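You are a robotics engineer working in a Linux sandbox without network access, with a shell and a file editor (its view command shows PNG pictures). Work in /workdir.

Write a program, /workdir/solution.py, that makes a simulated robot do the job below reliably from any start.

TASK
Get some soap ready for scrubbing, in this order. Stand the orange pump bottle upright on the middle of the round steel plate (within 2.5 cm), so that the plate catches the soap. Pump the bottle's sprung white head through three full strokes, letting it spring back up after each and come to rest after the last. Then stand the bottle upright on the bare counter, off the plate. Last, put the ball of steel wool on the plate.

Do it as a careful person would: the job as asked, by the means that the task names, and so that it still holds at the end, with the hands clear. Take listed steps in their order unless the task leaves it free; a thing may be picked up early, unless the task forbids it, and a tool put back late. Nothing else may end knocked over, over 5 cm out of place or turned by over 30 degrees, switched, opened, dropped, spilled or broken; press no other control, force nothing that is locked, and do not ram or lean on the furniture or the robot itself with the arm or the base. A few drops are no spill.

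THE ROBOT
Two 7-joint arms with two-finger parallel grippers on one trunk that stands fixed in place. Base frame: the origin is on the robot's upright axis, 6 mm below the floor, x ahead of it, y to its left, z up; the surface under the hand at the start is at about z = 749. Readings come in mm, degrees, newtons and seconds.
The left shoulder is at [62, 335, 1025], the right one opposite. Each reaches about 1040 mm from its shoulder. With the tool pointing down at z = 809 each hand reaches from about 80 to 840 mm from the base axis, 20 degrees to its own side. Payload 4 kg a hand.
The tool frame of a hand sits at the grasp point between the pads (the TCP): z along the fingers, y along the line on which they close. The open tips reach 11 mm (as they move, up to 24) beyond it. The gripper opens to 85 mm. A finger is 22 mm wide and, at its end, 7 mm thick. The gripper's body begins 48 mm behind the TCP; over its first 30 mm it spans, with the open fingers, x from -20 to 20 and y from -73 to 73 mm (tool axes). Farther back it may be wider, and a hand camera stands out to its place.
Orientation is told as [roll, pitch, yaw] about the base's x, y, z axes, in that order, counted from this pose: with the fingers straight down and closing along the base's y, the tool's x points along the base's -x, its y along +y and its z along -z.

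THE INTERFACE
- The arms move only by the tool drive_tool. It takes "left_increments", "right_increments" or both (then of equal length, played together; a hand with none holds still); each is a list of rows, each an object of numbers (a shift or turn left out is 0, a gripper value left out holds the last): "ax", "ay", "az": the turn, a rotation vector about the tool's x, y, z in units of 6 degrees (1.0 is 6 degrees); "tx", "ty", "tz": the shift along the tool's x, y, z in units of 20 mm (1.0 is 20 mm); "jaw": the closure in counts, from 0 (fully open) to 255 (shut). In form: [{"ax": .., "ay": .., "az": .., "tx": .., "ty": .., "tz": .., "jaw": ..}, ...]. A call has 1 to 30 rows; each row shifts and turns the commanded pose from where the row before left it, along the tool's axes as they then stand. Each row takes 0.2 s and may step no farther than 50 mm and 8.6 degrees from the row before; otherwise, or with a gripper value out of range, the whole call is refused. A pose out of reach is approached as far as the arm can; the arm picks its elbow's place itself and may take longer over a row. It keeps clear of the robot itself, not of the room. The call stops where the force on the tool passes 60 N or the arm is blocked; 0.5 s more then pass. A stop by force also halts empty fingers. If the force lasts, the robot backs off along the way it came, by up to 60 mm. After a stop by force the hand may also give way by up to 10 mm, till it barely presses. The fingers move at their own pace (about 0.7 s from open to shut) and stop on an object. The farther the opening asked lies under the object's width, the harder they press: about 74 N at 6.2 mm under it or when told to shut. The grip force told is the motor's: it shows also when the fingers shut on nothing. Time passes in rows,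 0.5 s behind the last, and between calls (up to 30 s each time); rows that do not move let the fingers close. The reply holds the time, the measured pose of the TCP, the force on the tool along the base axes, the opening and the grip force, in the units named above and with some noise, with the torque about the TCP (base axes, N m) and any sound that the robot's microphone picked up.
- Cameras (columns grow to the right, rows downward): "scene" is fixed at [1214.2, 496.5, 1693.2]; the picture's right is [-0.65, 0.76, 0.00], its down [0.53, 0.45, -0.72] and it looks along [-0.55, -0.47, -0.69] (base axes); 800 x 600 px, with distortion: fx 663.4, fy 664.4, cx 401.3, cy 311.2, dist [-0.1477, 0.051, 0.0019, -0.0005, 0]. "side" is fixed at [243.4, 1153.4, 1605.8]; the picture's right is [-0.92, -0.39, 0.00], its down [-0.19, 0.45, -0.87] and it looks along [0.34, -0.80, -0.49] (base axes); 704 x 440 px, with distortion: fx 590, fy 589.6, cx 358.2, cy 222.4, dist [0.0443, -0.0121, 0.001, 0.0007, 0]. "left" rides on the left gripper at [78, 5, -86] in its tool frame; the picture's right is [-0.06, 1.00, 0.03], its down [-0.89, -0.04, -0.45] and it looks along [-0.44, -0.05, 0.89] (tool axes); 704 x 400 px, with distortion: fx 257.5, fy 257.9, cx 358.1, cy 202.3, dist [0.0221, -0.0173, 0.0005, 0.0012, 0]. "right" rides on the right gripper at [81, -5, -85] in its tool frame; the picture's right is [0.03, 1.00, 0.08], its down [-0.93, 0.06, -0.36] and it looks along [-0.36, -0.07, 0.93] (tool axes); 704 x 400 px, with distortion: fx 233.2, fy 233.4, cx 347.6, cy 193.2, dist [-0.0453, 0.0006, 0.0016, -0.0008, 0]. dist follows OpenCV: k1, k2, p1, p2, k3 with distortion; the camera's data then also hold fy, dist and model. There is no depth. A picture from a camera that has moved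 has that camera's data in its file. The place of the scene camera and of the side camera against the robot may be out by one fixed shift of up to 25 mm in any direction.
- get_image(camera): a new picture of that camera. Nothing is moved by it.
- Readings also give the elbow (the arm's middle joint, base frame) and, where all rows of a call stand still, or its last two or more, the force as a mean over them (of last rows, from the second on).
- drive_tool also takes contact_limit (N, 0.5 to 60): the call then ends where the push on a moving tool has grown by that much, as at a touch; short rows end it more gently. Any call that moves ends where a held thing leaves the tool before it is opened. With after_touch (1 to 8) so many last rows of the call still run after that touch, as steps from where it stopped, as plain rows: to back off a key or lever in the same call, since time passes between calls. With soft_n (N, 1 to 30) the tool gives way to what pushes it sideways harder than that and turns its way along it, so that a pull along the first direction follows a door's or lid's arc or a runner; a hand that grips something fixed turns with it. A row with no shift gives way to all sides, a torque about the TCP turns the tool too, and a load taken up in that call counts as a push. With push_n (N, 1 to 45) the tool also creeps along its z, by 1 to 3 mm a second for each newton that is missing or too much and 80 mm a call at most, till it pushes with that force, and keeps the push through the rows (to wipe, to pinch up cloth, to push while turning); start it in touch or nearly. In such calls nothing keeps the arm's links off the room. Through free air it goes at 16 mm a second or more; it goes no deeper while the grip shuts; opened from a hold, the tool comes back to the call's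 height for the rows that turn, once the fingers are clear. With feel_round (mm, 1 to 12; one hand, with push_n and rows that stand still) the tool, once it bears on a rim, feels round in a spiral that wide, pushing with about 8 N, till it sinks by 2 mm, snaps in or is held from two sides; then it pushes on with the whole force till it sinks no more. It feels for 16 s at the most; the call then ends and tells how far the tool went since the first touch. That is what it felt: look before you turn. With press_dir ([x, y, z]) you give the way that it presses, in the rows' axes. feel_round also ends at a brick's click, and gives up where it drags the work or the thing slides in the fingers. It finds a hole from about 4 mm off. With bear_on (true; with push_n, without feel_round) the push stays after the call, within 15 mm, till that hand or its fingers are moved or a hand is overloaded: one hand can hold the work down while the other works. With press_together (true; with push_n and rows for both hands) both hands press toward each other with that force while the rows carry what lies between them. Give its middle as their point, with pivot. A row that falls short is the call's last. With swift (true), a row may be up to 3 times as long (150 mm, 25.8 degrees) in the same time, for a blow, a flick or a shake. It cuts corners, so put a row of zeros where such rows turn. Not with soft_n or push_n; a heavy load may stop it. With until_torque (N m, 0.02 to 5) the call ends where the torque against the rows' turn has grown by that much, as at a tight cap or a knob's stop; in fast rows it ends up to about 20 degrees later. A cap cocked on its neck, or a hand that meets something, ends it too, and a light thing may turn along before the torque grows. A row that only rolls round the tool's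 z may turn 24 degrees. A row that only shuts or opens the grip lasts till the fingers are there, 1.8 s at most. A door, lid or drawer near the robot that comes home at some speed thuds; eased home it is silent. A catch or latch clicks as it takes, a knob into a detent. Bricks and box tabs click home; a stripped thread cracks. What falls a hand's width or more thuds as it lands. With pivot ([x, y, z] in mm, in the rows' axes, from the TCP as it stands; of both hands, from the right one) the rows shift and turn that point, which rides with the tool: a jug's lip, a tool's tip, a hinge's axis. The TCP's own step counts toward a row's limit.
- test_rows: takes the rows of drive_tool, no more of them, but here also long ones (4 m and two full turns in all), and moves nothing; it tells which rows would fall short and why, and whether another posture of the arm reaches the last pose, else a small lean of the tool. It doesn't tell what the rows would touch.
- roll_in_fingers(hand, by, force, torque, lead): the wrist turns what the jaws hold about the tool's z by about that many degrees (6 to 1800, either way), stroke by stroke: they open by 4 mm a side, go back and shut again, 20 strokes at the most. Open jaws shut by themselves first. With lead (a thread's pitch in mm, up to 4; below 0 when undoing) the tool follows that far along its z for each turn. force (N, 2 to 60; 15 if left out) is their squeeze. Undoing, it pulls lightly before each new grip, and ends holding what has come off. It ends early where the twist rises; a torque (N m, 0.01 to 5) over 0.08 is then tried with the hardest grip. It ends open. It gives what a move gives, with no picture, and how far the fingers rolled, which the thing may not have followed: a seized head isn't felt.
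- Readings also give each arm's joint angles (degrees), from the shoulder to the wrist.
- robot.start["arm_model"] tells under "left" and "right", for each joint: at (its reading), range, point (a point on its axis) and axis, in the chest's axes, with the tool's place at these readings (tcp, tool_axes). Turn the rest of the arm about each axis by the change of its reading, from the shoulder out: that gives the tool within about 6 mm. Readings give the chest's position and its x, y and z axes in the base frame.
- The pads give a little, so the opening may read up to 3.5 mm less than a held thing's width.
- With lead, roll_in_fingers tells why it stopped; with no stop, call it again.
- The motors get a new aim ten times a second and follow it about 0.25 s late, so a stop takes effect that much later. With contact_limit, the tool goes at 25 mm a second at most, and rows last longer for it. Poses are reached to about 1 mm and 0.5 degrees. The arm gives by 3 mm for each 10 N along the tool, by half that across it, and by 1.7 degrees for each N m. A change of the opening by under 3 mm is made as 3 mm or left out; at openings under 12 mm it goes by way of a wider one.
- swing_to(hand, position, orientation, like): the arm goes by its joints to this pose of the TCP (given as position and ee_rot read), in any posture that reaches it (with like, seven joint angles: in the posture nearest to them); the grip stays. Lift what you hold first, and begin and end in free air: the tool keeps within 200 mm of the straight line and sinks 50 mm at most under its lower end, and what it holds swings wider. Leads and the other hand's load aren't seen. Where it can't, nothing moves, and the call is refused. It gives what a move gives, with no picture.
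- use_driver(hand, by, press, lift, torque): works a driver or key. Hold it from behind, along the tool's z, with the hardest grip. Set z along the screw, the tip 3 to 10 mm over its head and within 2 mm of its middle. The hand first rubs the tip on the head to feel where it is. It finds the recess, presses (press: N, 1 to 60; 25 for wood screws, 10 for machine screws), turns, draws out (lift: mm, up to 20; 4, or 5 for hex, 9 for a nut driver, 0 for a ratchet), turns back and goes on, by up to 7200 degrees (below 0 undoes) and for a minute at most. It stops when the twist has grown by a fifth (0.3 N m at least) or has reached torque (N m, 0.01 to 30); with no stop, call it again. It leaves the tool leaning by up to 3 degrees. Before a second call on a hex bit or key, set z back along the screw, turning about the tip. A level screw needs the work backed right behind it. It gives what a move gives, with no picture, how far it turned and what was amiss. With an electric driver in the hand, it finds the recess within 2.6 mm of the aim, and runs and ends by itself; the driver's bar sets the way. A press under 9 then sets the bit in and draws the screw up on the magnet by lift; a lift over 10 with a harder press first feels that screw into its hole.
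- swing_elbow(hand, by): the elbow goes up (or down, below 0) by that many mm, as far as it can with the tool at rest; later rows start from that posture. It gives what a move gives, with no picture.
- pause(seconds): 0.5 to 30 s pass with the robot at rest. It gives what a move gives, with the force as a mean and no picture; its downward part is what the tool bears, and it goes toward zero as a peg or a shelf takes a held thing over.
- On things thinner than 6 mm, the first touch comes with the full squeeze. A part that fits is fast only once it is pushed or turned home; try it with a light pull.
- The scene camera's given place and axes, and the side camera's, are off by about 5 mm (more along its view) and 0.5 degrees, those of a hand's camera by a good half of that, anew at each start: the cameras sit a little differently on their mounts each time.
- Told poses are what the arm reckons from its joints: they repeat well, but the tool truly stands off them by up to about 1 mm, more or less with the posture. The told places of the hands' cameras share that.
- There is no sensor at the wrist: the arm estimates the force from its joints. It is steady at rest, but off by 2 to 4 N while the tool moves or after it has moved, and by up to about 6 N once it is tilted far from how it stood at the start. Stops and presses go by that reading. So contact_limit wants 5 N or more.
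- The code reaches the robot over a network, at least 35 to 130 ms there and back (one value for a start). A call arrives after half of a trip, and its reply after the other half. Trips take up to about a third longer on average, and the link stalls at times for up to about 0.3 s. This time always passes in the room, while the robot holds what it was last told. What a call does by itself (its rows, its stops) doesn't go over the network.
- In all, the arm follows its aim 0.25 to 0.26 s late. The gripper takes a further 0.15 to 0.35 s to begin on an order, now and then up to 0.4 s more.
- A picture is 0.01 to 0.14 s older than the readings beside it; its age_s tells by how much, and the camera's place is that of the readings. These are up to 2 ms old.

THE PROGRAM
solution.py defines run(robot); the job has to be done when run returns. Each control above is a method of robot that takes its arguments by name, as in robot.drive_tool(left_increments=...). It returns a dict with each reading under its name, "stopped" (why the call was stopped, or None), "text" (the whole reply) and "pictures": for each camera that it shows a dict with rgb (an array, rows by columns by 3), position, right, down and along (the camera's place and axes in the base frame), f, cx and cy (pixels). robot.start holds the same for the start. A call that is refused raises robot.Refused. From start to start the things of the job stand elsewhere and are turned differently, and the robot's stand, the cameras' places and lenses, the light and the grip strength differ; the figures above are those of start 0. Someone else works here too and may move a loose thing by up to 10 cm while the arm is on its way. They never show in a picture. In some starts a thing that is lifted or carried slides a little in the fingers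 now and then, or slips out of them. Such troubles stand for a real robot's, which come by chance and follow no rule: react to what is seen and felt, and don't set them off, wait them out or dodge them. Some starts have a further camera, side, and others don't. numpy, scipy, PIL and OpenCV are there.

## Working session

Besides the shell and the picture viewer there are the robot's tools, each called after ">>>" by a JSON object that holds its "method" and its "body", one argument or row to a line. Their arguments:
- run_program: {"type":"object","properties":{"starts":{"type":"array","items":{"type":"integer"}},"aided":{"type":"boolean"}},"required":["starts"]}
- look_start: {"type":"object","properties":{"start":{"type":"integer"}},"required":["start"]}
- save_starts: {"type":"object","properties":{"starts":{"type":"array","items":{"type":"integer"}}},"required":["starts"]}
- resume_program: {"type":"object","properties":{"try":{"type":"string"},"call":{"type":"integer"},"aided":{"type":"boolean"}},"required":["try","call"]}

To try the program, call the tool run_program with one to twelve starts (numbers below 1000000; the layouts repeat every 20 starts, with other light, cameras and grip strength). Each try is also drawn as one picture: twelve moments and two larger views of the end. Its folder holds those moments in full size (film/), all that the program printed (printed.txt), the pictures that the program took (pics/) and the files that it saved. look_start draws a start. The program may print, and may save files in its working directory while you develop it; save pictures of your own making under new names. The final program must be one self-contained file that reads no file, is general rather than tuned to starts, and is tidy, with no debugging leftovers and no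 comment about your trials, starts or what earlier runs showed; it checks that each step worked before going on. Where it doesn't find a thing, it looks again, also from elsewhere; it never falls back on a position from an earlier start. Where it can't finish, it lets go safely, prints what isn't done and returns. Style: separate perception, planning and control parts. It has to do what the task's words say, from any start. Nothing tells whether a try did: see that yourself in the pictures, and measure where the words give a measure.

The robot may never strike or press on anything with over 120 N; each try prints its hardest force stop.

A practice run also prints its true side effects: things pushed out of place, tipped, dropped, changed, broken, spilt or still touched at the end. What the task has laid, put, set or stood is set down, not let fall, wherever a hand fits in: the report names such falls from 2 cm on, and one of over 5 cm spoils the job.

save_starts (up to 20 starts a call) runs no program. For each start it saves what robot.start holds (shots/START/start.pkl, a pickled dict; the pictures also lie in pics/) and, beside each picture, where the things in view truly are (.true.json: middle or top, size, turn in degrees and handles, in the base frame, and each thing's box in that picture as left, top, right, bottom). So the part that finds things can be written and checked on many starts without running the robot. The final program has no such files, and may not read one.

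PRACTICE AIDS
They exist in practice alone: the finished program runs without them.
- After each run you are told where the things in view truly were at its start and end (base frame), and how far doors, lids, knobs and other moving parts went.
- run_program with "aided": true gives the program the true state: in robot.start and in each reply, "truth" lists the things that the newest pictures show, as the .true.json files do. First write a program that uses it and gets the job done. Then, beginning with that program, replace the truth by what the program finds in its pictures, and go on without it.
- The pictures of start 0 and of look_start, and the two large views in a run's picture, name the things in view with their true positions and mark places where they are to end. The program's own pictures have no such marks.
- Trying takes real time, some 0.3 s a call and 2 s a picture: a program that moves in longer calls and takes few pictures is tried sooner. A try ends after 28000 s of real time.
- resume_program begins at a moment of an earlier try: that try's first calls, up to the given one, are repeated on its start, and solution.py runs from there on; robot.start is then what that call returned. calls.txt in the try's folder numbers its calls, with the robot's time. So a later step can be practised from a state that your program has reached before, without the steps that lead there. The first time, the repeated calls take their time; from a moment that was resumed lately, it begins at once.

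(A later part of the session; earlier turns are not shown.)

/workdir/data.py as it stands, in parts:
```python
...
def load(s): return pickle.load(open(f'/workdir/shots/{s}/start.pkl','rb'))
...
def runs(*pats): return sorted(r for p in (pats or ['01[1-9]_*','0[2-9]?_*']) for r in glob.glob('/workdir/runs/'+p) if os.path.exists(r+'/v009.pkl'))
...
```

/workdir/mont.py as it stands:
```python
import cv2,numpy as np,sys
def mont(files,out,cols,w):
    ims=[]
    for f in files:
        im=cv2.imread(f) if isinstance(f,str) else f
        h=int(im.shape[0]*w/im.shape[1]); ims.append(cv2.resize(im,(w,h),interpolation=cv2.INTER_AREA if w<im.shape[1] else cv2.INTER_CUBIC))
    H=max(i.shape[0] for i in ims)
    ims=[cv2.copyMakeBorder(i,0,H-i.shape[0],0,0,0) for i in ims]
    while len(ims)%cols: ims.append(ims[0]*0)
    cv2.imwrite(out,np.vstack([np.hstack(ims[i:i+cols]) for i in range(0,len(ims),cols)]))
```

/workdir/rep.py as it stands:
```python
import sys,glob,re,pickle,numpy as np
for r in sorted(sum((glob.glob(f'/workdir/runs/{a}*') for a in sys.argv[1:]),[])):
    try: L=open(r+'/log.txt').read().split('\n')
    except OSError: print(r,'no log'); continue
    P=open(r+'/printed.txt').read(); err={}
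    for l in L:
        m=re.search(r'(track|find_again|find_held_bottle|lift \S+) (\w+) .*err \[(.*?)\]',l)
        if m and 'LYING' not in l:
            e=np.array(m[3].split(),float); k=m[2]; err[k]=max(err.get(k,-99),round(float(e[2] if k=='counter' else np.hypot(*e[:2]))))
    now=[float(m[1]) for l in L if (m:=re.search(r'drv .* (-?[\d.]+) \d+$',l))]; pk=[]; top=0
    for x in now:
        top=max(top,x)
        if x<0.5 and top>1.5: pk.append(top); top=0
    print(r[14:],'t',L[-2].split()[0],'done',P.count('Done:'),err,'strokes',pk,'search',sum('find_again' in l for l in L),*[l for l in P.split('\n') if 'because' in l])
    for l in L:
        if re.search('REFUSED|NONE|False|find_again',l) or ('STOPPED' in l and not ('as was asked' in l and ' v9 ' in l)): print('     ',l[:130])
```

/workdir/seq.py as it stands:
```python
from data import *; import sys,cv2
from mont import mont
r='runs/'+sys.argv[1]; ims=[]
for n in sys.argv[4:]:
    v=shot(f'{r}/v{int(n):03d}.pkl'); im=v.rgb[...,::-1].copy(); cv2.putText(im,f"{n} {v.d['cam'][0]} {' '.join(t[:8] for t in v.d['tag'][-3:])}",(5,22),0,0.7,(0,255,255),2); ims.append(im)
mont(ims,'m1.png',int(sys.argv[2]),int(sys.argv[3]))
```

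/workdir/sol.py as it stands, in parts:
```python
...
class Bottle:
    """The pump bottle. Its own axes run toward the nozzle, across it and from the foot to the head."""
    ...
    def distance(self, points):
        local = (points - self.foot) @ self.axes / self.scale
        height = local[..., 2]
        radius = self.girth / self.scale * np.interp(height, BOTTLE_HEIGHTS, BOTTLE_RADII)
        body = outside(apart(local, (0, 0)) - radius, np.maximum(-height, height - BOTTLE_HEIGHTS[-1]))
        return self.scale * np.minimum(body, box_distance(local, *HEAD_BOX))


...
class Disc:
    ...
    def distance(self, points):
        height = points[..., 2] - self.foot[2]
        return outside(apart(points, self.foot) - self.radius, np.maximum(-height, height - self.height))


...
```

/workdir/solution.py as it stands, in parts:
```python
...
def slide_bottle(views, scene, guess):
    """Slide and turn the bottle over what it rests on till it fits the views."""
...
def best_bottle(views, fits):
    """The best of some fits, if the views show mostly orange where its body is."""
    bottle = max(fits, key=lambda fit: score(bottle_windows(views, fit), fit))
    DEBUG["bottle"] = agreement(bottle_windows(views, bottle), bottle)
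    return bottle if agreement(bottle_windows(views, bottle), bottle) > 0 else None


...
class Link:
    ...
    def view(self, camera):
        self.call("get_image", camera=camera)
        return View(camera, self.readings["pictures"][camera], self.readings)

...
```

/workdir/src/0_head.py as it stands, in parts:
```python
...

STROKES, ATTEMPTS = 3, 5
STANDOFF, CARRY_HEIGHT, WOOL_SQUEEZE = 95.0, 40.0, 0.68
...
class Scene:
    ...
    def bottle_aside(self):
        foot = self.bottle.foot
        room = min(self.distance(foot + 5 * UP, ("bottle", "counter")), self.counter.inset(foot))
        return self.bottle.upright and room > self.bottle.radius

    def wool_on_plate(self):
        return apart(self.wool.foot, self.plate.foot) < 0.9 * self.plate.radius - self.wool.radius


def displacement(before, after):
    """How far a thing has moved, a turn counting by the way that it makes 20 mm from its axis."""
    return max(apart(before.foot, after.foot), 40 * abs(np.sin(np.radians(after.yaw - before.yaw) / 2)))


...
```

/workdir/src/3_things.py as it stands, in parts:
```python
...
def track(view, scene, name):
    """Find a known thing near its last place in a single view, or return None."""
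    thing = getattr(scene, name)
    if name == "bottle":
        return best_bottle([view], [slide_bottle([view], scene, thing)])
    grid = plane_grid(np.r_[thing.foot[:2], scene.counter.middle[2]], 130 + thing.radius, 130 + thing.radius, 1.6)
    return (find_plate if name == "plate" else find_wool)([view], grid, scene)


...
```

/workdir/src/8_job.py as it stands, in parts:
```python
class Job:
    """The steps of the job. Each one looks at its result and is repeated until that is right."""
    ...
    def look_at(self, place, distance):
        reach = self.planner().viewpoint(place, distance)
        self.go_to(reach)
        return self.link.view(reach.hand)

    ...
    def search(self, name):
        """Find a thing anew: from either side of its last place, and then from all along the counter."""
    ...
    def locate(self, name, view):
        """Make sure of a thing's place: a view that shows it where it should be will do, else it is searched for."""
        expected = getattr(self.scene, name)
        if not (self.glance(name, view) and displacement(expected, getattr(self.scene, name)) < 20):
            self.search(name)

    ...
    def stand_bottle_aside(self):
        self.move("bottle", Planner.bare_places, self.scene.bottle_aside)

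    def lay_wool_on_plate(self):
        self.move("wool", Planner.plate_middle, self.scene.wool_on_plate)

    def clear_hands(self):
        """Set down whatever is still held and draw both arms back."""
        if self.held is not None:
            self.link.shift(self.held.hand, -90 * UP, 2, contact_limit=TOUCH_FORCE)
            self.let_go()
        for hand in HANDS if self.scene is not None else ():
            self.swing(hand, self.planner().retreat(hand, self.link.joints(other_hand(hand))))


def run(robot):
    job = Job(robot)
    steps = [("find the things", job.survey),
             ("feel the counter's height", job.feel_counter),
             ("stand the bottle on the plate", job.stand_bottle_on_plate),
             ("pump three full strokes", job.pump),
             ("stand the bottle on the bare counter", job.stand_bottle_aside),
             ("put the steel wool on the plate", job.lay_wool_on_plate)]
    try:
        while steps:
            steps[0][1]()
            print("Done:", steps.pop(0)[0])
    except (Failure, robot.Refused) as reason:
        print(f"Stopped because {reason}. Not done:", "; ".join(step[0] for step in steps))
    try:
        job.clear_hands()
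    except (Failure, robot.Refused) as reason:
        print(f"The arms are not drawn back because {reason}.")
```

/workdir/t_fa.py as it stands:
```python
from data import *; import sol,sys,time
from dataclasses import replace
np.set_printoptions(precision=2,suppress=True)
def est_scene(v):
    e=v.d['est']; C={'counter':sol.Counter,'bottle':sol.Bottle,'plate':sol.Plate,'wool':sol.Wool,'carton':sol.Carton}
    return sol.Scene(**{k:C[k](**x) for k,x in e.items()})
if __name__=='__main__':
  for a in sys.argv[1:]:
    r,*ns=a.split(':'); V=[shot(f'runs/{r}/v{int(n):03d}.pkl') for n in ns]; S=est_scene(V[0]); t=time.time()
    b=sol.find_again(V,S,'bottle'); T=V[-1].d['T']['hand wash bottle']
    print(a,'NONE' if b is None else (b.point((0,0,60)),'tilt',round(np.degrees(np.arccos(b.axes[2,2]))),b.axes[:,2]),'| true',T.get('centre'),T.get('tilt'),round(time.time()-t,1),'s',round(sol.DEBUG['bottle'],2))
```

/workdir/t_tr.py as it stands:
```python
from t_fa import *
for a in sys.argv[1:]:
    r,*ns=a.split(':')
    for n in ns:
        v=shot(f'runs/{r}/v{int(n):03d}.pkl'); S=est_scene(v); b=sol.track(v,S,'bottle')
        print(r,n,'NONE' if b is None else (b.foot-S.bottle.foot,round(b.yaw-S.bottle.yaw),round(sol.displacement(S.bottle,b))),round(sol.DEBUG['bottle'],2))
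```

View /workdir/m1.png

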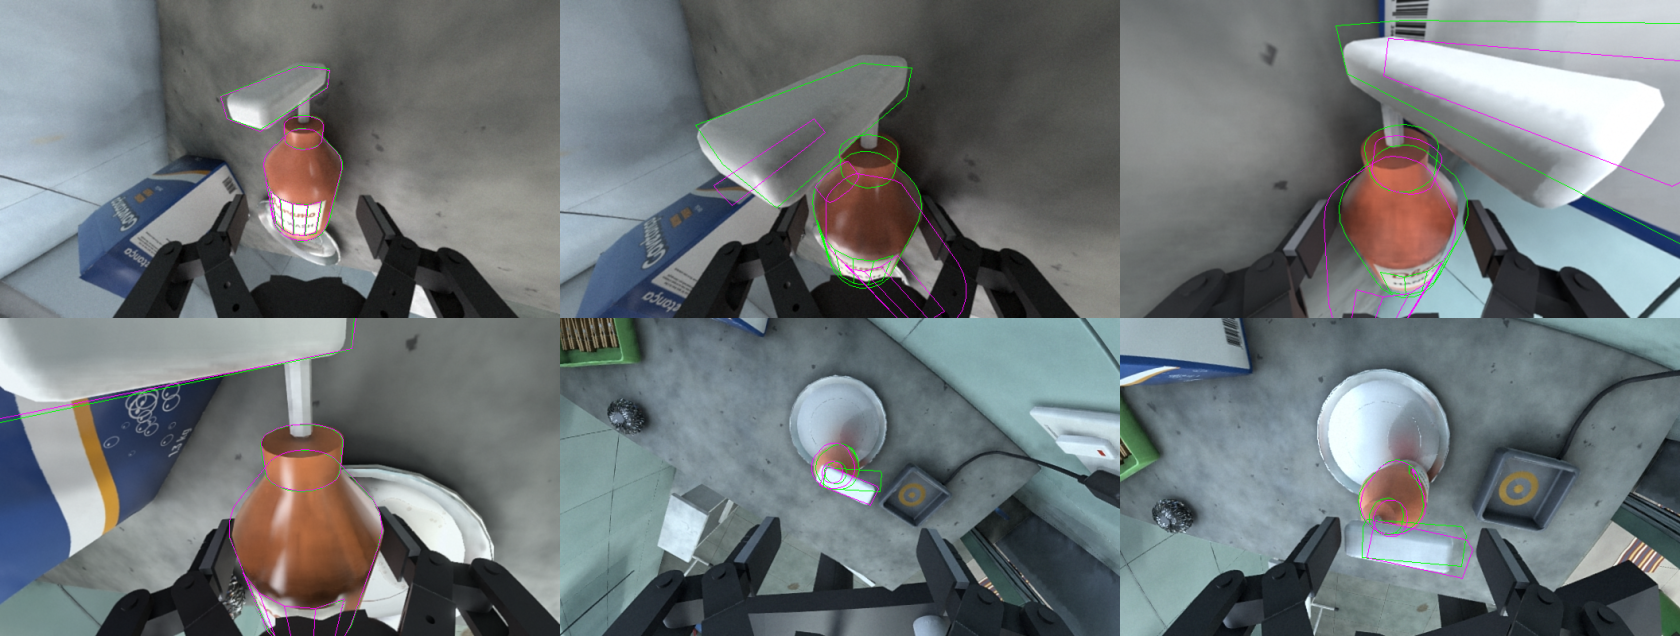

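```bash
cd /workdir && export OMP_NUM_THREADS=1 && cat > t_tmp.py <<'EOF'
from t_fa import *
for r in runs('016_*'):
    o=[]
    for f in sorted(glob.glob(r+'/v*.pkl')):
        d=pickle.load(open(f,'rb'))
        if d['tag'] and d['tag'][-1]=='approach':
            b=sol.Bottle(**d['est']['bottle']); x=float(b.distance(np.array(d['pic']['position'],float)))
            if x<110: o.append(('F' if b.fallen else 'u')+str(round(x)))
    print(r[14:],*o)
EOF
python3 t_tmp.py
```

```text
016_start0 u110 u110
016_start12 u109 u65 u100 u64 F110 F64 F27
016_start3 u102 u102 u101
016_start5 u102 u109 F109 F64 F25 F110 F63 F24 F64 F26 F65 F24 F110 F63 F25
016_start7 u109 u109 u108
016_start9 u105 u61 F103 F57 F22 F73 F34 F108 F64 F107 F65 F104 F61
```

```bash
cd /workdir && export OMP_NUM_THREADS=1 && python3 - <<'EOF'
p='src/3_things.py'; s=open(p).read()
s=s.replace('''    """Find a known thing near its last place in a single view, or return None."""
    thing = getattr(scene, name)
    if name == "bottle":
        return best_bottle([view], [slide_bottle([view], scene, thing)])
''','''    """Find a known thing near its last place in a single view, or return None."""
    thing = getattr(scene, name)
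    if name == "bottle":
        too_near_to_fit = thing.distance(view.origin) < 50
        return best_bottle([view], [thing if too_near_to_fit else slide_bottle([view], scene, thing)])
''')
open(p,'w').write(s)
p='src/8_job.py'; s=open(p).read()
s=s.replace('''    def clear_hands(self):''','''    def check_result(self):
        """Look at the bottle once more, as it was out of sight while the wool was fetched."""
        scene, placed = self.scene, self.scene.bottle
        self.locate("bottle", self.look_at(placed.foot, scene.counter.depth))
        if scene.bottle.fallen or (displacement(placed, scene.bottle) > 20 and not scene.bottle_aside()):
            self.stand_bottle_aside()
            self.search("wool")
            if not scene.wool_on_plate():
                self.lay_wool_on_plate()

    def clear_hands(self):''')
old=s[s.index('def run(robot):'):]
new='''def run(robot):
    job = Job(robot)
    steps = [("find the things", job.survey),
             ("feel the counter's height", job.feel_counter),
             ("stand the bottle on the plate", job.stand_bottle_on_plate),
             ("pump three full strokes", job.pump),
             ("stand the bottle on the bare counter", job.stand_bottle_aside),
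             ("put the steel wool on the plate", job.lay_wool_on_plate),
             ("check the result", job.check_result)]
    for _ in range(FRESH_STARTS):
        try:
            while steps:
                steps[0][1]()
                print("Done:", steps.pop(0)[0])
        except Exception as reason:
            print(f"Could not {steps[0][0]}: {reason}")
        try:
            job.clear_hands()
        except Exception as reason:
            print(f"Could not draw the arms back: {reason}")
        if not steps:
            return
    print("Not done:", "; ".join(title for title, _ in steps))
'''
s=s.replace(old,new)
open(p,'w').write(s)
p='src/0_head.py'; s=open(p).read()
s=s.replace("STROKES, ATTEMPTS = 3, 5","STROKES, ATTEMPTS, FRESH_STARTS = 3, 5, 3")
open(p,'w').write(s)
p='rep.py'; s=open(p).read()
s=s.replace("if 'because' in l","if 'because' in l or 'Could not' in l or 'Not done' in l").replace("re.search('REFUSED|NONE|False|find_again',l)","re.search('REFUSED|NONE|False|find_again [bw]',l)")
open(p,'w').write(s)
EOF
./build.sh dev; python3 t_tr.py 016_start5:27:32 016_start9:17 016_start12:27; cat hook_tip.py >> solution.py
```

```text
016_start5 27 (array([0., 0., 0.]), 0, 0) 0.75
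016_start5 32 (array([0., 0., 0.]), 0, 0) 0.75
016_start9 17 (array([0., 0., 0.]), 0, 0) 0.59
016_start12 27 (array([0., 0., 0.]), 0, 0) 0.74
```

>>> {"method": "run_program", "body": {
  "starts": [5,9,7,12,1,6,10,14],
  "aided": true
}}

```text
start 5: the program ran to its end; ended at 512 s after 293 calls; force stops 0; side effects: none; picture: runs/017_start5/film.png
truly, at the start (base frame, mm): hand wash bottle middle [287.0, -227.0, 753.0], turned -125.0 degrees; steel side plate middle [648.0, 57.0, 699.0], turned -118.0 degrees; hand wash pump middle [270.0, -215.0, 844.0], slid to -0.0 (shut 0.0, open 15.0); utility counter top [720.0, -28.0, 692.0], turned 136.0 degrees; steel scourer middle [809.0, 107.0, 708.0]; lantern charger wall switch middle [625.0, -424.0, 853.0], turned to -11.0 degrees (shut -11.0, open 11.0); lantern charging cradle plug middle [576.0, -482.0, 849.0], turned -134.0 degrees; lantern charging cradle middle [496.0, -311.0, 705.0], turned -134.0 degrees; checked towel middle [488.0, 558.0, 947.0], its own corners [[595.0, 474.0, 819.0], [409.0, 656.0, 809.0], [379.0, 637.0, 819.0], [571.0, 464.0, 810.0]], 9% lying open; lantern charging cradle cord middle [556.0, -450.0, 729.0]
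truly, at the end (base frame, mm): hand wash bottle middle [562.0, -85.0, 753.0], turned -109.0 degrees; steel side plate middle [650.0, 56.0, 699.0], turned -116.0 degrees; hand wash pump middle [542.0, -78.0, 844.0], slid to -0.0 (shut 0.0, open 15.0); utility counter top [720.0, -28.0, 692.0], turned 136.0 degrees; steel scourer middle [639.0, 56.0, 712.0]
truly, parts that move: hand wash pump slides from 0 (shut) to 15 (open) mm: -0 at the start, -0 to 15.1 on the way, -0 at the end; lantern charger wall switch turns from -11 (shut) to 11 (open) degrees: -11 at the start, -11 to -11 on the way, -11 at the end; yard door bolt slides from 0 (shut) to 47 (open) mm: 0 at the start, 0 to 0 on the way, 0 at the end; top utility drawer slides from 0 (shut) to 302 (open) mm: 0 at the start, 0 to 0 on the way, 0 at the end; laundry cupboard door turns from 0 (shut) to 105 (open) degrees: 0 at the start, 0 to 0 on the way, 0 at the end
Done: find the things
Done: feel the counter's height
Done: stand the bottle on the plate
Done: pump three full strokes
Done: stand the bottle on the bare counter
Done: put the steel wool on the plate
Done: check the result

start 9: the program ran to its end; ended at 295 s after 182 calls; force stops 0; side effects: none; picture: runs/017_start9/film.png
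truly, at the start (base frame, mm): hand wash bottle middle [710.0, 241.0, 842.0], turned -101.0 degrees; steel side plate middle [396.0, 402.0, 784.0], turned 167.0 degrees; hand wash pump middle [688.0, 245.0, 942.0], slid to -0.0 (shut 0.0, open 16.0); utility counter top [549.0, 472.0, 776.0], turned 176.0 degrees; steel scourer middle [550.0, 660.0, 794.0]; washing powder box middle [651.0, 529.0, 892.0], turned -149.0 degrees; yard door bolt middle [531.0, -267.0, 1048.0], slid to 0.0 (shut 0.0, open 51.0); lantern charging cradle middle [563.0, 79.0, 791.0], turned -94.0 degrees; lantern charging cradle plug middle [751.0, -6.0, 949.0], turned -94.0 degrees; lantern charger wall switch middle [750.0, 76.0, 953.0], turned to -11.0 degrees (shut -11.0, open 11.0); lantern charging cradle cord middle [710.0, 6.0, 817.0]; clothes peg middle [474.0, 763.0, 785.0], turned -170.0 degrees
truly, at the end (base frame, mm): hand wash bottle middle [551.0, 314.0, 842.0], turned -124.0 degrees; steel side plate middle [388.0, 403.0, 784.0], turned 163.0 degrees; hand wash pump middle [532.0, 327.0, 942.0], slid to -0.0 (shut 0.0, open 16.0); utility counter top [549.0, 472.0, 776.0], turned 176.0 degrees; steel scourer middle [392.0, 409.0, 798.0]; yard door bolt middle [531.0, -267.0, 1048.0], slid to 0.0 (shut 0.0, open 51.0)
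truly, parts that move: hand wash pump slides from 0 (shut) to 16 (open) mm: -0 at the start, -0 to 16.4 on the way, -0 at the end; yard door bolt slides from 0 (shut) to 51 (open) mm: 0 at the start, 0 to 0 on the way, 0 at the end; lantern charger wall switch turns from -11 (shut) to 11 (open) degrees: -11 at the start, -11 to -11 on the way, -11 at the end; bag clip arm turns from 0 (shut) to 60 (open) degrees: -0 at the start, -0 to -0 on the way, -0 at the end; top utility drawer slides from 0 (shut) to 329 (open) mm: 54.5 at the start, 54.5 to 54.5 on the way, 54.5 at the end
Done: find the things
Done: feel the counter's height
Done: stand the bottle on the plate
Done: pump three full strokes
Done: stand the bottle on the bare counter
Done: put the steel wool on the plate
Done: check the result

start 7: the program ran to its end; ended at 498 s after 305 calls; force stops 0; side effects: none; picture: runs/017_start7/film.png
truly, at the start (base frame, mm): hand wash bottle middle [411.0, -149.0, 787.0], turned -80.0 degrees; steel side plate middle [704.0, -122.0, 731.0], turned -88.0 degrees; hand wash pump middle [390.0, -152.0, 880.0], slid to -0.0 (shut 0.0, open 15.0); utility counter top [731.0, 52.0, 724.0], turned 142.0 degrees; steel scourer middle [629.0, 150.0, 741.0]; yard door bolt middle [325.0, -512.0, 979.0], slid to 0.0 (shut 0.0, open 48.0); lantern charging cradle plug middle [634.0, -426.0, 886.0], turned -128.0 degrees; lantern charger wall switch middle [677.0, -362.0, 890.0], turned to -11.0 degrees (shut -11.0, open 11.0); lantern charging cradle middle [533.0, -260.0, 738.0], turned -128.0 degrees; lantern charging cradle cord middle [609.0, -395.0, 763.0]
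truly, at the end (base frame, mm): hand wash bottle middle [812.0, 109.0, 787.0], turned -107.0 degrees; steel side plate middle [705.0, -120.0, 731.0], turned -89.0 degrees; hand wash pump middle [792.0, 116.0, 880.0], slid to -0.0 (shut 0.0, open 15.0); utility counter top [731.0, 52.0, 724.0], turned 142.0 degrees; steel scourer middle [715.0, -107.0, 745.0]; checked towel middle [433.0, 623.0, 989.0], its own corners [[549.0, 550.0, 858.0], [343.0, 717.0, 849.0], [315.0, 692.0, 855.0], [528.0, 535.0, 848.0]], 10% lying open; yard door bolt middle [325.0, -512.0, 979.0], slid to 0.0 (shut 0.0, open 48.0)
truly, parts that move: hand wash pump slides from 0 (shut) to 15 (open) mm: -0 at the start, -0 to 15.5 on the way, -0 at the end; yard door bolt slides from 0 (shut) to 48 (open) mm: 0 at the start, 0 to 0 on the way, 0 at the end; lantern charger wall switch turns from -11 (shut) to 11 (open) degrees: -11 at the start, -11 to -11 on the way, -11 at the end; top utility drawer slides from 0 (shut) to 309 (open) mm: 0 at the start, 0 to 0 on the way, 0 at the end; laundry cupboard door turns from 0 (shut) to 105 (open) degrees: 0 at the start, 0 to 0 on the way, 0 at the end
Done: find the things
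Done: feel the counter's height
Could not stand the bottle on the plate: the bottle does not stay in its place
Done: stand the bottle on the plate
Done: pump three full strokes
Done: stand the bottle on the bare counter
Done: put the steel wool on the plate
Done: check the result

start 12: the program ran to its end; ended at 294 s after 180 calls; force stops 0; side effects: none; picture: runs/017_start12/film.png
truly, at the start (base frame, mm): hand wash bottle middle [525.0, -133.0, 839.0], turned -21.0 degrees; steel side plate middle [717.0, 33.0, 778.0], turned 125.0 degrees; hand wash pump middle [517.0, -155.0, 941.0], slid to -0.0 (shut 0.0, open 17.0); utility counter top [850.0, -54.0, 770.0], turned 138.0 degrees; steel scourer middle [787.0, 166.0, 788.0]; lantern charging cradle middle [610.0, -381.0, 784.0], turned -132.0 degrees
truly, at the end (base frame, mm): hand wash bottle middle [636.0, -130.0, 839.0], turned -39.0 degrees; steel side plate middle [717.0, 33.0, 778.0], turned 125.0 degrees; hand wash pump middle [621.0, -149.0, 941.0], slid to -0.0 (shut 0.0, open 17.0); utility counter top [850.0, -54.0, 770.0], turned 138.0 degrees; steel scourer middle [718.0, 19.0, 792.0]
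truly, parts that move: hand wash pump slides from 0 (shut) to 17 (open) mm: -0 at the start, -0 to 17 on the way, -0 at the end; lantern charger wall switch turns from -11 (shut) to 11 (open) degrees: -11 at the start, -11 to -11 on the way, -11 at the end; yard door bolt slides from 0 (shut) to 53 (open) mm: 0 at the start, 0 to 0 on the way, 0 at the end; top utility drawer slides from 0 (shut) to 340 (open) mm: 0 at the start, 0 to 0 on the way, 0 at the end
Done: find the things
Done: feel the counter's height
Done: stand the bottle on the plate
Done: pump three full strokes
Done: stand the bottle on the bare counter
Done: put the steel wool on the plate
Done: check the result

start 1: the program ran to its end; ended at 283 s after 188 calls; force stops 0; side effects: none; picture: runs/017_start1/film.png
truly, at the start (base frame, mm): hand wash bottle middle [548.0, -170.0, 835.0], turned -112.0 degrees; steel side plate middle [758.0, -307.0, 775.0], turned 79.0 degrees; hand wash pump middle [526.0, -161.0, 937.0], slid to -0.0 (shut 0.0, open 17.0); utility counter top [781.0, -74.0, 767.0], turned 133.0 degrees; steel scourer middle [902.0, 30.0, 785.0]; lantern charging cradle middle [515.0, -378.0, 781.0], turned -137.0 degrees; lantern charger wall switch middle [654.0, -512.0, 942.0], turned to -11.0 degrees (shut -11.0, open 11.0); lantern charging cradle plug middle [596.0, -574.0, 938.0], turned -137.0 degrees
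truly, at the end (base frame, mm): hand wash bottle middle [607.0, -237.0, 835.0], turned -86.0 degrees; steel side plate middle [760.0, -306.0, 775.0], turned 79.0 degrees; hand wash pump middle [584.0, -239.0, 937.0], slid to -0.0 (shut 0.0, open 17.0); utility counter top [781.0, -74.0, 767.0], turned 133.0 degrees; steel scourer middle [766.0, -302.0, 789.0]; yard door bolt middle [247.0, -615.0, 1036.0], slid to 0.0 (shut 0.0, open 53.0); lantern charging cradle plug middle [596.0, -574.0, 938.0], turned -137.0 degrees; lantern charger wall switch middle [654.0, -512.0, 942.0], turned to -11.0 degrees (shut -11.0, open 11.0)
truly, parts that move: hand wash pump slides from 0 (shut) to 17 (open) mm: -0 at the start, -0 to 16.9 on the way, -0 at the end; lantern charger wall switch turns from -11 (shut) to 11 (open) degrees: -11 at the start, -11 to -11 on the way, -11 at the end; yard door bolt slides from 0 (shut) to 53 (open) mm: 0 at the start, 0 to 0 on the way, 0 at the end; top utility drawer slides from 0 (shut) to 338 (open) mm: 0 at the start, 0 to 0 on the way, 0 at the end
Done: find the things
Done: feel the counter's height
Done: stand the bottle on the plate
Done: pump three full strokes
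Done: stand the bottle on the bare counter
Done: put the steel wool on the plate
Done: check the result

start 6: the program ran to its end; ended at 300 s after 185 calls; force stops 0; side effects: none; picture: runs/017_start6/film.png
truly, at the start (base frame, mm): hand wash bottle middle [510.0, -89.0, 880.0], turned 97.0 degrees; steel side plate middle [663.0, 163.0, 821.0], turned -143.0 degrees; hand wash pump middle [532.0, -86.0, 980.0], slid to -0.0 (shut 0.0, open 17.0); utility counter top [764.0, 75.0, 813.0], turned 140.0 degrees; steel scourer middle [921.0, 222.0, 831.0]; lantern charging cradle middle [543.0, -252.0, 829.0], turned -130.0 degrees; lantern charger wall switch middle [694.0, -365.0, 1003.0], turned to -11.0 degrees (shut -11.0, open 11.0); lantern charging cradle plug middle [645.0, -432.0, 999.0], turned -130.0 degrees; lantern charging cradle cord middle [618.0, -396.0, 860.0]; yard door bolt middle [312.0, -515.0, 1105.0], slid to 0.0 (shut 0.0, open 52.0)
truly, at the end (base frame, mm): hand wash bottle middle [561.0, 17.0, 880.0], turned 148.0 degrees; steel side plate middle [658.0, 160.0, 821.0], turned -141.0 degrees; hand wash pump middle [573.0, 36.0, 980.0], slid to -0.0 (shut 0.0, open 17.0); utility counter top [764.0, 75.0, 813.0], turned 140.0 degrees; steel scourer middle [660.0, 167.0, 835.0]; checked towel middle [463.0, 695.0, 1126.0], its own corners [[583.0, 614.0, 988.0], [369.0, 799.0, 979.0], [338.0, 769.0, 979.0], [562.0, 597.0, 975.0]], 10% lying open
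truly, parts that move: hand wash pump slides from 0 (shut) to 17 (open) mm: -0 at the start, -0 to 16.5 on the way, -0 at the end; lantern charger wall switch turns from -11 (shut) to 11 (open) degrees: -11 at the start, -11 to -11 on the way, -11 at the end; yard door bolt slides from 0 (shut) to 52 (open) mm: 0 at the start, 0 to 0 on the way, 0 at the end; top utility drawer slides from 0 (shut) to 331 (open) mm: 28.9 at the start, 28.9 to 28.9 on the way, 28.9 at the end
Done: find the things
Done: feel the counter's height
Done: stand the bottle on the plate
Done: pump three full strokes
Done: stand the bottle on the bare counter
Done: put the steel wool on the plate
Done: check the result

start 10: the program ran to its end; ended at 276 s after 193 calls; force stops 0; side effects: none; picture: runs/017_start10/film.png
truly, at the start (base frame, mm): hand wash bottle middle [553.0, -101.0, 936.0], turned 78.0 degrees; steel side plate middle [729.0, -2.0, 877.0], turned 134.0 degrees; hand wash pump middle [575.0, -106.0, 1037.0], slid to -0.0 (shut 0.0, open 17.0); utility counter top [789.0, -68.0, 868.0], turned 137.0 degrees; steel scourer middle [959.0, 66.0, 887.0]; lantern charging cradle middle [552.0, -387.0, 885.0], turned -133.0 degrees
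truly, at the end (base frame, mm): hand wash bottle middle [609.0, -140.0, 936.0], turned 84.0 degrees; steel side plate middle [730.0, -7.0, 877.0], turned 136.0 degrees; hand wash pump middle [631.0, -142.0, 1037.0], slid to -0.0 (shut 0.0, open 17.0); utility counter top [789.0, -68.0, 868.0], turned 137.0 degrees; steel scourer middle [729.0, 1.0, 891.0]; yard door bolt middle [307.0, -641.0, 1173.0], slid to 0.0 (shut 0.0, open 52.0); lantern charging cradle plug middle [646.0, -574.0, 1062.0], turned -133.0 degrees; lantern charging cradle middle [552.0, -387.0, 885.0], turned -133.0 degrees; lantern charger wall switch middle [698.0, -508.0, 1067.0], turned to -11.0 degrees (shut -11.0, open 11.0); lantern charging cradle cord middle [621.0, -535.0, 919.0]; checked towel middle [516.0, 568.0, 1201.0], its own corners [[635.0, 476.0, 1057.0], [426.0, 678.0, 1048.0], [392.0, 652.0, 1059.0], [608.0, 467.0, 1051.0]], 9% lying open
truly, parts that move: hand wash pump slides from 0 (shut) to 17 (open) mm: -0 at the start, -0 to 16.7 on the way, -0 at the end; lantern charger wall switch turns from -11 (shut) to 11 (open) degrees: -11 at the start, -11 to -11 on the way, -11 at the end; yard door bolt slides from 0 (shut) to 52 (open) mm: 0 at the start, 0 to 0 on the way, 0 at the end; top utility drawer slides from 0 (shut) to 333 (open) mm: 0 at the start, 0 to 0 on the way, 0 at the end
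Done: find the things
Done: feel the counter's height
Done: stand the bottle on the plate
Done: pump three full strokes
Done: stand the bottle on the bare counter
Done: put the steel wool on the plate
Done: check the result

start 14: the program ran to its end; ended at 309 s after 195 calls; force stops 0; side effects: none; picture: runs/017_start14/film.png
truly, at the start (base frame, mm): hand wash bottle middle [400.0, 200.0, 820.0], turned 15.0 degrees; steel side plate middle [460.0, 431.0, 761.0], turned 14.0 degrees; hand wash pump middle [406.0, 178.0, 921.0], slid to -0.0 (shut 0.0, open 17.0); utility counter top [577.0, 467.0, 753.0], turned 176.0 degrees; steel scourer middle [515.0, 661.0, 771.0]; washing powder box middle [644.0, 560.0, 866.0], turned -81.0 degrees; lantern charging cradle middle [594.0, 70.0, 767.0], turned -94.0 degrees; lantern charging cradle plug middle [785.0, -14.0, 921.0], turned -94.0 degrees; lantern charger wall switch middle [783.0, 69.0, 926.0], turned to -11.0 degrees (shut -11.0, open 11.0)
truly, at the end (base frame, mm): hand wash bottle middle [429.0, 177.0, 820.0], turned -60.0 degrees; steel side plate middle [484.0, 347.0, 761.0], turned 12.0 degrees; hand wash pump middle [409.0, 166.0, 921.0], slid to -0.0 (shut 0.0, open 17.0); utility counter top [577.0, 467.0, 753.0], turned 176.0 degrees; steel scourer middle [485.0, 329.0, 775.0]
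truly, parts that move: hand wash pump slides from 0 (shut) to 17 (open) mm: -0 at the start, -0 to 16.6 on the way, -0 at the end; lantern charger wall switch turns from -11 (shut) to 11 (open) degrees: -11 at the start, -11 to -11 on the way, -11 at the end; yard door bolt slides from 0 (shut) to 52 (open) mm: 0 at the start, 0 to 0 on the way, 0 at the end; bag clip arm turns from 0 (shut) to 60 (open) degrees: -0 at the start, -0 to -0 on the way, -0 at the end; bag clip arm turns from 0 (shut) to 60 (open) degrees: -0 at the start, -0 to -0 on the way, -0 at the end; bag clip arm turns from 0 (shut) to 60 (open) degrees: -0 at the start, -0 to -0 on the way, -0 at the end; laundry cupboard door turns from 0 (shut) to 105 (open) degrees: 0 at the start, 0 to 0 on the way, 0 at the end; top utility drawer slides from 0 (shut) to 333 (open) mm: 62.3 at the start, 62.3 to 62.3 on the way, 62.3 at the end
Done: find the things
Done: feel the counter's height
Done: stand the bottle on the plate
Done: pump three full strokes
Done: stand the bottle on the bare counter
Done: put the steel wool on the plate
Done: check the result
```

```bash
cd /workdir; python3 rep.py 017_start5 017_start7 017_start14 | cut -c1-170
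```

```text
017_start14 t 305 done 7 {'counter': 4, 'bottle': 4, 'plate': 11, 'wool': 8} strokes [16.6, 16.6, 16.6] search 4
      70 v12 HOOK tipped False
      81 v14 find_again bottle [446.1 324.  791.9] -17 LYING [ 1.  -0.3  0. ] err [-63.9  15.   42.9] 8 q 93.0 (3.1s)
      254 v32 HOOK wool False
      270 v34 find_again wool [486.4 449.8 757.2] 0 err [-1.6 -4.2  4.2] 0 q [73. 29.] (0.3s)
017_start5 t 508 done 7 {'counter': 0, 'bottle': 9, 'plate': 4, 'wool': 9} strokes [15.1, 15.1, 15.1] search 14
      197 v22 HOOK tipped False
      210 v24 find_again bottle [616.1 -46.2 721.7] -94 LYING [-0.1 -1.  -0. ] err [ 6.1 64.8 35.7] 180 q 78.0 (2.8s)
      224 v26 track bottle NONE q -97.0 (0.1s)
      233 v28 find_again bottle [616.7 -46.6 723.1] -95 LYING [-0.1 -1.  -0. ] err [ 6.7 64.4 37.1] 179 q 76.0 (3.2s)
      256 v32 find_again bottle [615.6 -46.7 720.9] -94 LYING [-0.1 -1.  -0. ] err [ 5.6 64.3 34.9] 180 q 80.0 (3.6s)
      291 v36 STOPPED drive_tool stopped in row 7 (right hand): the force on the tool changed by as much as was asked; the commanded pos
      294 v37 track bottle NONE q -99.0 (0.1s)
      307 v39 find_again bottle [ 395.  -102.8  722.3] 23 LYING [0.6 0.3 0.7] err [ -99.   183.2 -309.7] 89 q 91.0 (2.9s)
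      321 v40 track bottle NONE q -97.0 (0.2s)
      333 v42 find_again bottle [293.5 -99.7 752.3] -11 LYING [ 1.  -0.2 -0.2] err [ -23.5  231.3 -390.7] 8 q 98.0 (2.7s)
      358 v44 track bottle NONE q -0.0 (0.1s)
      378 v46 find_again bottle [ 279.2 -126.9  720.3] 3 LYING [1. 0. 0.] err [-57.8   0.1  42.3] 180 q 81.0 (3.0s)
      453 v54 HOOK wool False
      470 v56 find_again wool [742.2  85.5 691.6] 0 err [ 2.2  1.5 -0.4] 0 q [71. 21.] (0.2s)
017_start7 t 493 done 7 {'counter': 0, 'bottle': 13, 'plate': 7, 'wool': 7} strokes [15.5, 15.5, 15.5] search 12 Could not stand the bottle on the plate: the bottle does 
      77 v12 HOOK tipped False
      86 v14 find_again bottle [ 516.2 -140.7  764.7] 21 LYING [ 0.9  0.4 -0. ] err [-57.8 -20.7  44.7] 178 q 59.0 (3.6s)
      108 v17 holds -> False (0.0s)
      120 v19 find_again bottle [ 514.  -137.   766.3] 22 LYING [ 0.9  0.4 -0.1] err [-59.  -20.   48.3] 179 q 49.0 (4.0s)
      143 v22 holds -> False (0.0s)
      154 v24 find_again bottle [ 514.1 -138.2  763.3] 23 LYING [ 0.9  0.4 -0. ] err [-56.9 -23.2  47.3] 179 q 59.0 (3.2s)
      219 v32 track bottle NONE q 0.0 (0.2s)
      227 v34 find_again bottle [734.5  97.4 724. ] 163 err [ 0.5 -0.6 -0. ] 0 q 64.0 (2.8s)
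      246 v37 STOPPED drive_tool stopped in row 12 (left hand): the held thing left the tool; the commanded pose is now the measured one
      246 v37 holds -> False (0.0s)
      257 v39 find_again bottle [727.6  18.5 724. ] 165 err [ 1.6  0.5 -0. ] 1 q 74.0 (3.1s)
      412 v53 STOPPED drive_tool stopped in row 7 (left hand): the force on the tool changed by as much as was asked; the commanded pose
      438 v57 HOOK wool False
      449 v59 find_again wool [685.8 -55.  728. ] 0 err [ 0.8 -1.  -0. ] 0 q [72. 20.] (0.2s)
```

```bash
cd /workdir && export OMP_NUM_THREADS=1 && python3 seq.py 017_start5 4 480 25 26 29 30 33 34 35 36 37 38 40 44; awk '$2=="v24"||$2=="v25"||$2=="v26"||$2=="v30"||($2>="v32" && $2<="v37" && length($2)==3)' runs/017_start5/log.txt | cut -c1-170
```

```text
210 v24 find_again bottle [616.1 -46.2 721.7] -94 LYING [-0.1 -1.  -0. ] err [ 6.1 64.8 35.7] 180 q 78.0 (2.8s)
210 v24 find_again plate [650.1  60.4 691.6] 0 err [ 1.1  1.4 -0.4] 0 q [62. 21.] (0.1s)
210 v24 pick left tilt 41 cost 19.0 span 66 [63. 83. 20. 17. 21. 91. 26.] (1.5s)
221 v24   drv l 3 [565.9, -158.5, 793.3] [-0.8, 0.9, -1.2] 85.2 0.1 -0.0 89
221 v24   drv l 1 [566.2, -158.5, 792.1] [-0.7, 0.8, -1.0] 85.2 0.0 -0.0 89
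221 v25 track bottle [620.  -39.1 721.7] -95 LYING [-0.1 -1.  -0. ] err [10.  71.9 35.7] 179 q 75.0 (0.1s)
224 v25   drv l 11 [592.6, -130.5, 757.3] [0.2, 0.8, -0.5] 85.2 0.1 -0.0 89
224 v26 track bottle NONE q -97.0 (0.1s)
226 v26   drv l 4 [569.9, -152.3, 792.5] [0.4, 1.5, -2.5] 85.2 0.1 -0.0 89
226 v26 viewpoint left tilt 15 cost 9.1 span 0 [48. 47.  1. 23. -0. 94. -3.] (0.2s)
248 v30 track bottle [621.   -0.2 723.1] -92 LYING [-0. -1. -0.] err [ 11.  110.8  37.1] -178 q 39.0 (0.1s)
249 v30   drv l 4 [568.1, -152.3, 793.8] [0.1, 0.7, -0.7] 85.2 0.1 -0.0 89
249 v30 viewpoint left tilt 15 cost 9.0 span 0 [46. 47.  1. 23. -0. 95. -3.] (0.2s)
256 v32 find_again bottle [615.6 -46.7 720.9] -94 LYING [-0.1 -1.  -0. ] err [ 5.6 64.3 34.9] 180 q 80.0 (3.6s)
256 v32 find_again plate [650.1  60.4 691.6] 0 err [ 1.1  1.4 -0.4] 0 q [62. 20.] (0.1s)
256 v32 pick right tilt 10 cost 29.7 span 28 [ 6. 46. -6. 82. -7. 50. 80.] (1.6s)
272 v32   drv r 3 [605.7, -185.3, 822.9] [0.0, 0.8, -1.2] 52.4 0.1 -0.0 89
273 v32   drv r 1 [605.8, -185.5, 823.9] [0.5, 1.3, -1.2] 52.4 0.0 -0.0 89
273 v33 track bottle [612.2 -51.3 720.9] -94 LYING [-0.1 -1.  -0. ] err [ 2.2 59.7 34.9] 180 q 87.0 (0.1s)
276 v33   drv r 10 [601.9, -182.3, 776.8] [0.8, 1.0, 0.6] 52.4 0.1 -0.0 89
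276 v34 track bottle [611.5 -51.6 720.9] -94 LYING [-0.1 -1.  -0. ] err [ 1.5 59.4 34.9] -180 q 84.0 (0.1s)
279 v34   drv r 10 [603.2, -173.6, 728.8] [0.4, 2.3, -0.1] 52.4 0.1 -0.0 89
279 v35 track bottle [611.6 -51.  720.9] -94 LYING [-0.1 -1.  -0. ] err [ 1.6 60.  34.9] -180 q 85.0 (0.1s)
280 v35   drv r 3 [603.3, -173.7, 728.9] [0.9, 1.9, -0.4] 28.1 30.9 -0.0 89
280 v35 holds -> True (0.0s)
280 v35 carry [591.4 -98.2 691.6] turn 46 cost 0.5 (0.1s)
286 v35   drv r 22 [585.3, -92.9, 855.1] [-1.5, 0.6, -5.3] 28.1 30.9 -0.0 2
286 v35 holds -> True (0.0s)
286 v36 find_held_bottle bottle [ 597.1 -101.2  732.7] 144 err [ 7.1 -6.2  3.7] 8 slid [ 5.5 -4.1  0.5] tilt 2.0 (0.0s)
287 v36   drv r 1 [583.1, -93.4, 854.9] [-0.8, 0.3, -4.5] 28.1 30.8 -0.0 1
289 v36   drv r 7 [582.6, -92.9, 820.6] [-1.4, 0.5, -4.2] 28.1 30.4 -0.0 1
291 v36   drv r 7 [583.3, -92.7, 816.4] [-1.2, 1.9, 0.0] 28.1 31.2 -0.0 1
291 v36 STOPPED drive_tool stopped in row 7 (right hand): the force on the tool changed by as much as was asked; the commanded pose now l
291 v36 lower -> True (0.0s)
292 v36   drv r 3 [583.3, -92.8, 816.4] [-1.2, 1.5, -0.6] 52.0 0.2 -0.0 0
294 v36   drv r 8 [515.4, -28.8, 836.2] [0.0, 0.1, -4.0] 52.0 0.0 -0.0 22
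294 v37 track bottle NONE q -99.0 (0.1s)
294 v37 viewpoint right tilt 15 cost 9.6 span 0 [ 30.   1.  21.  93.  -2.  71. -56.] (0.2s)
```

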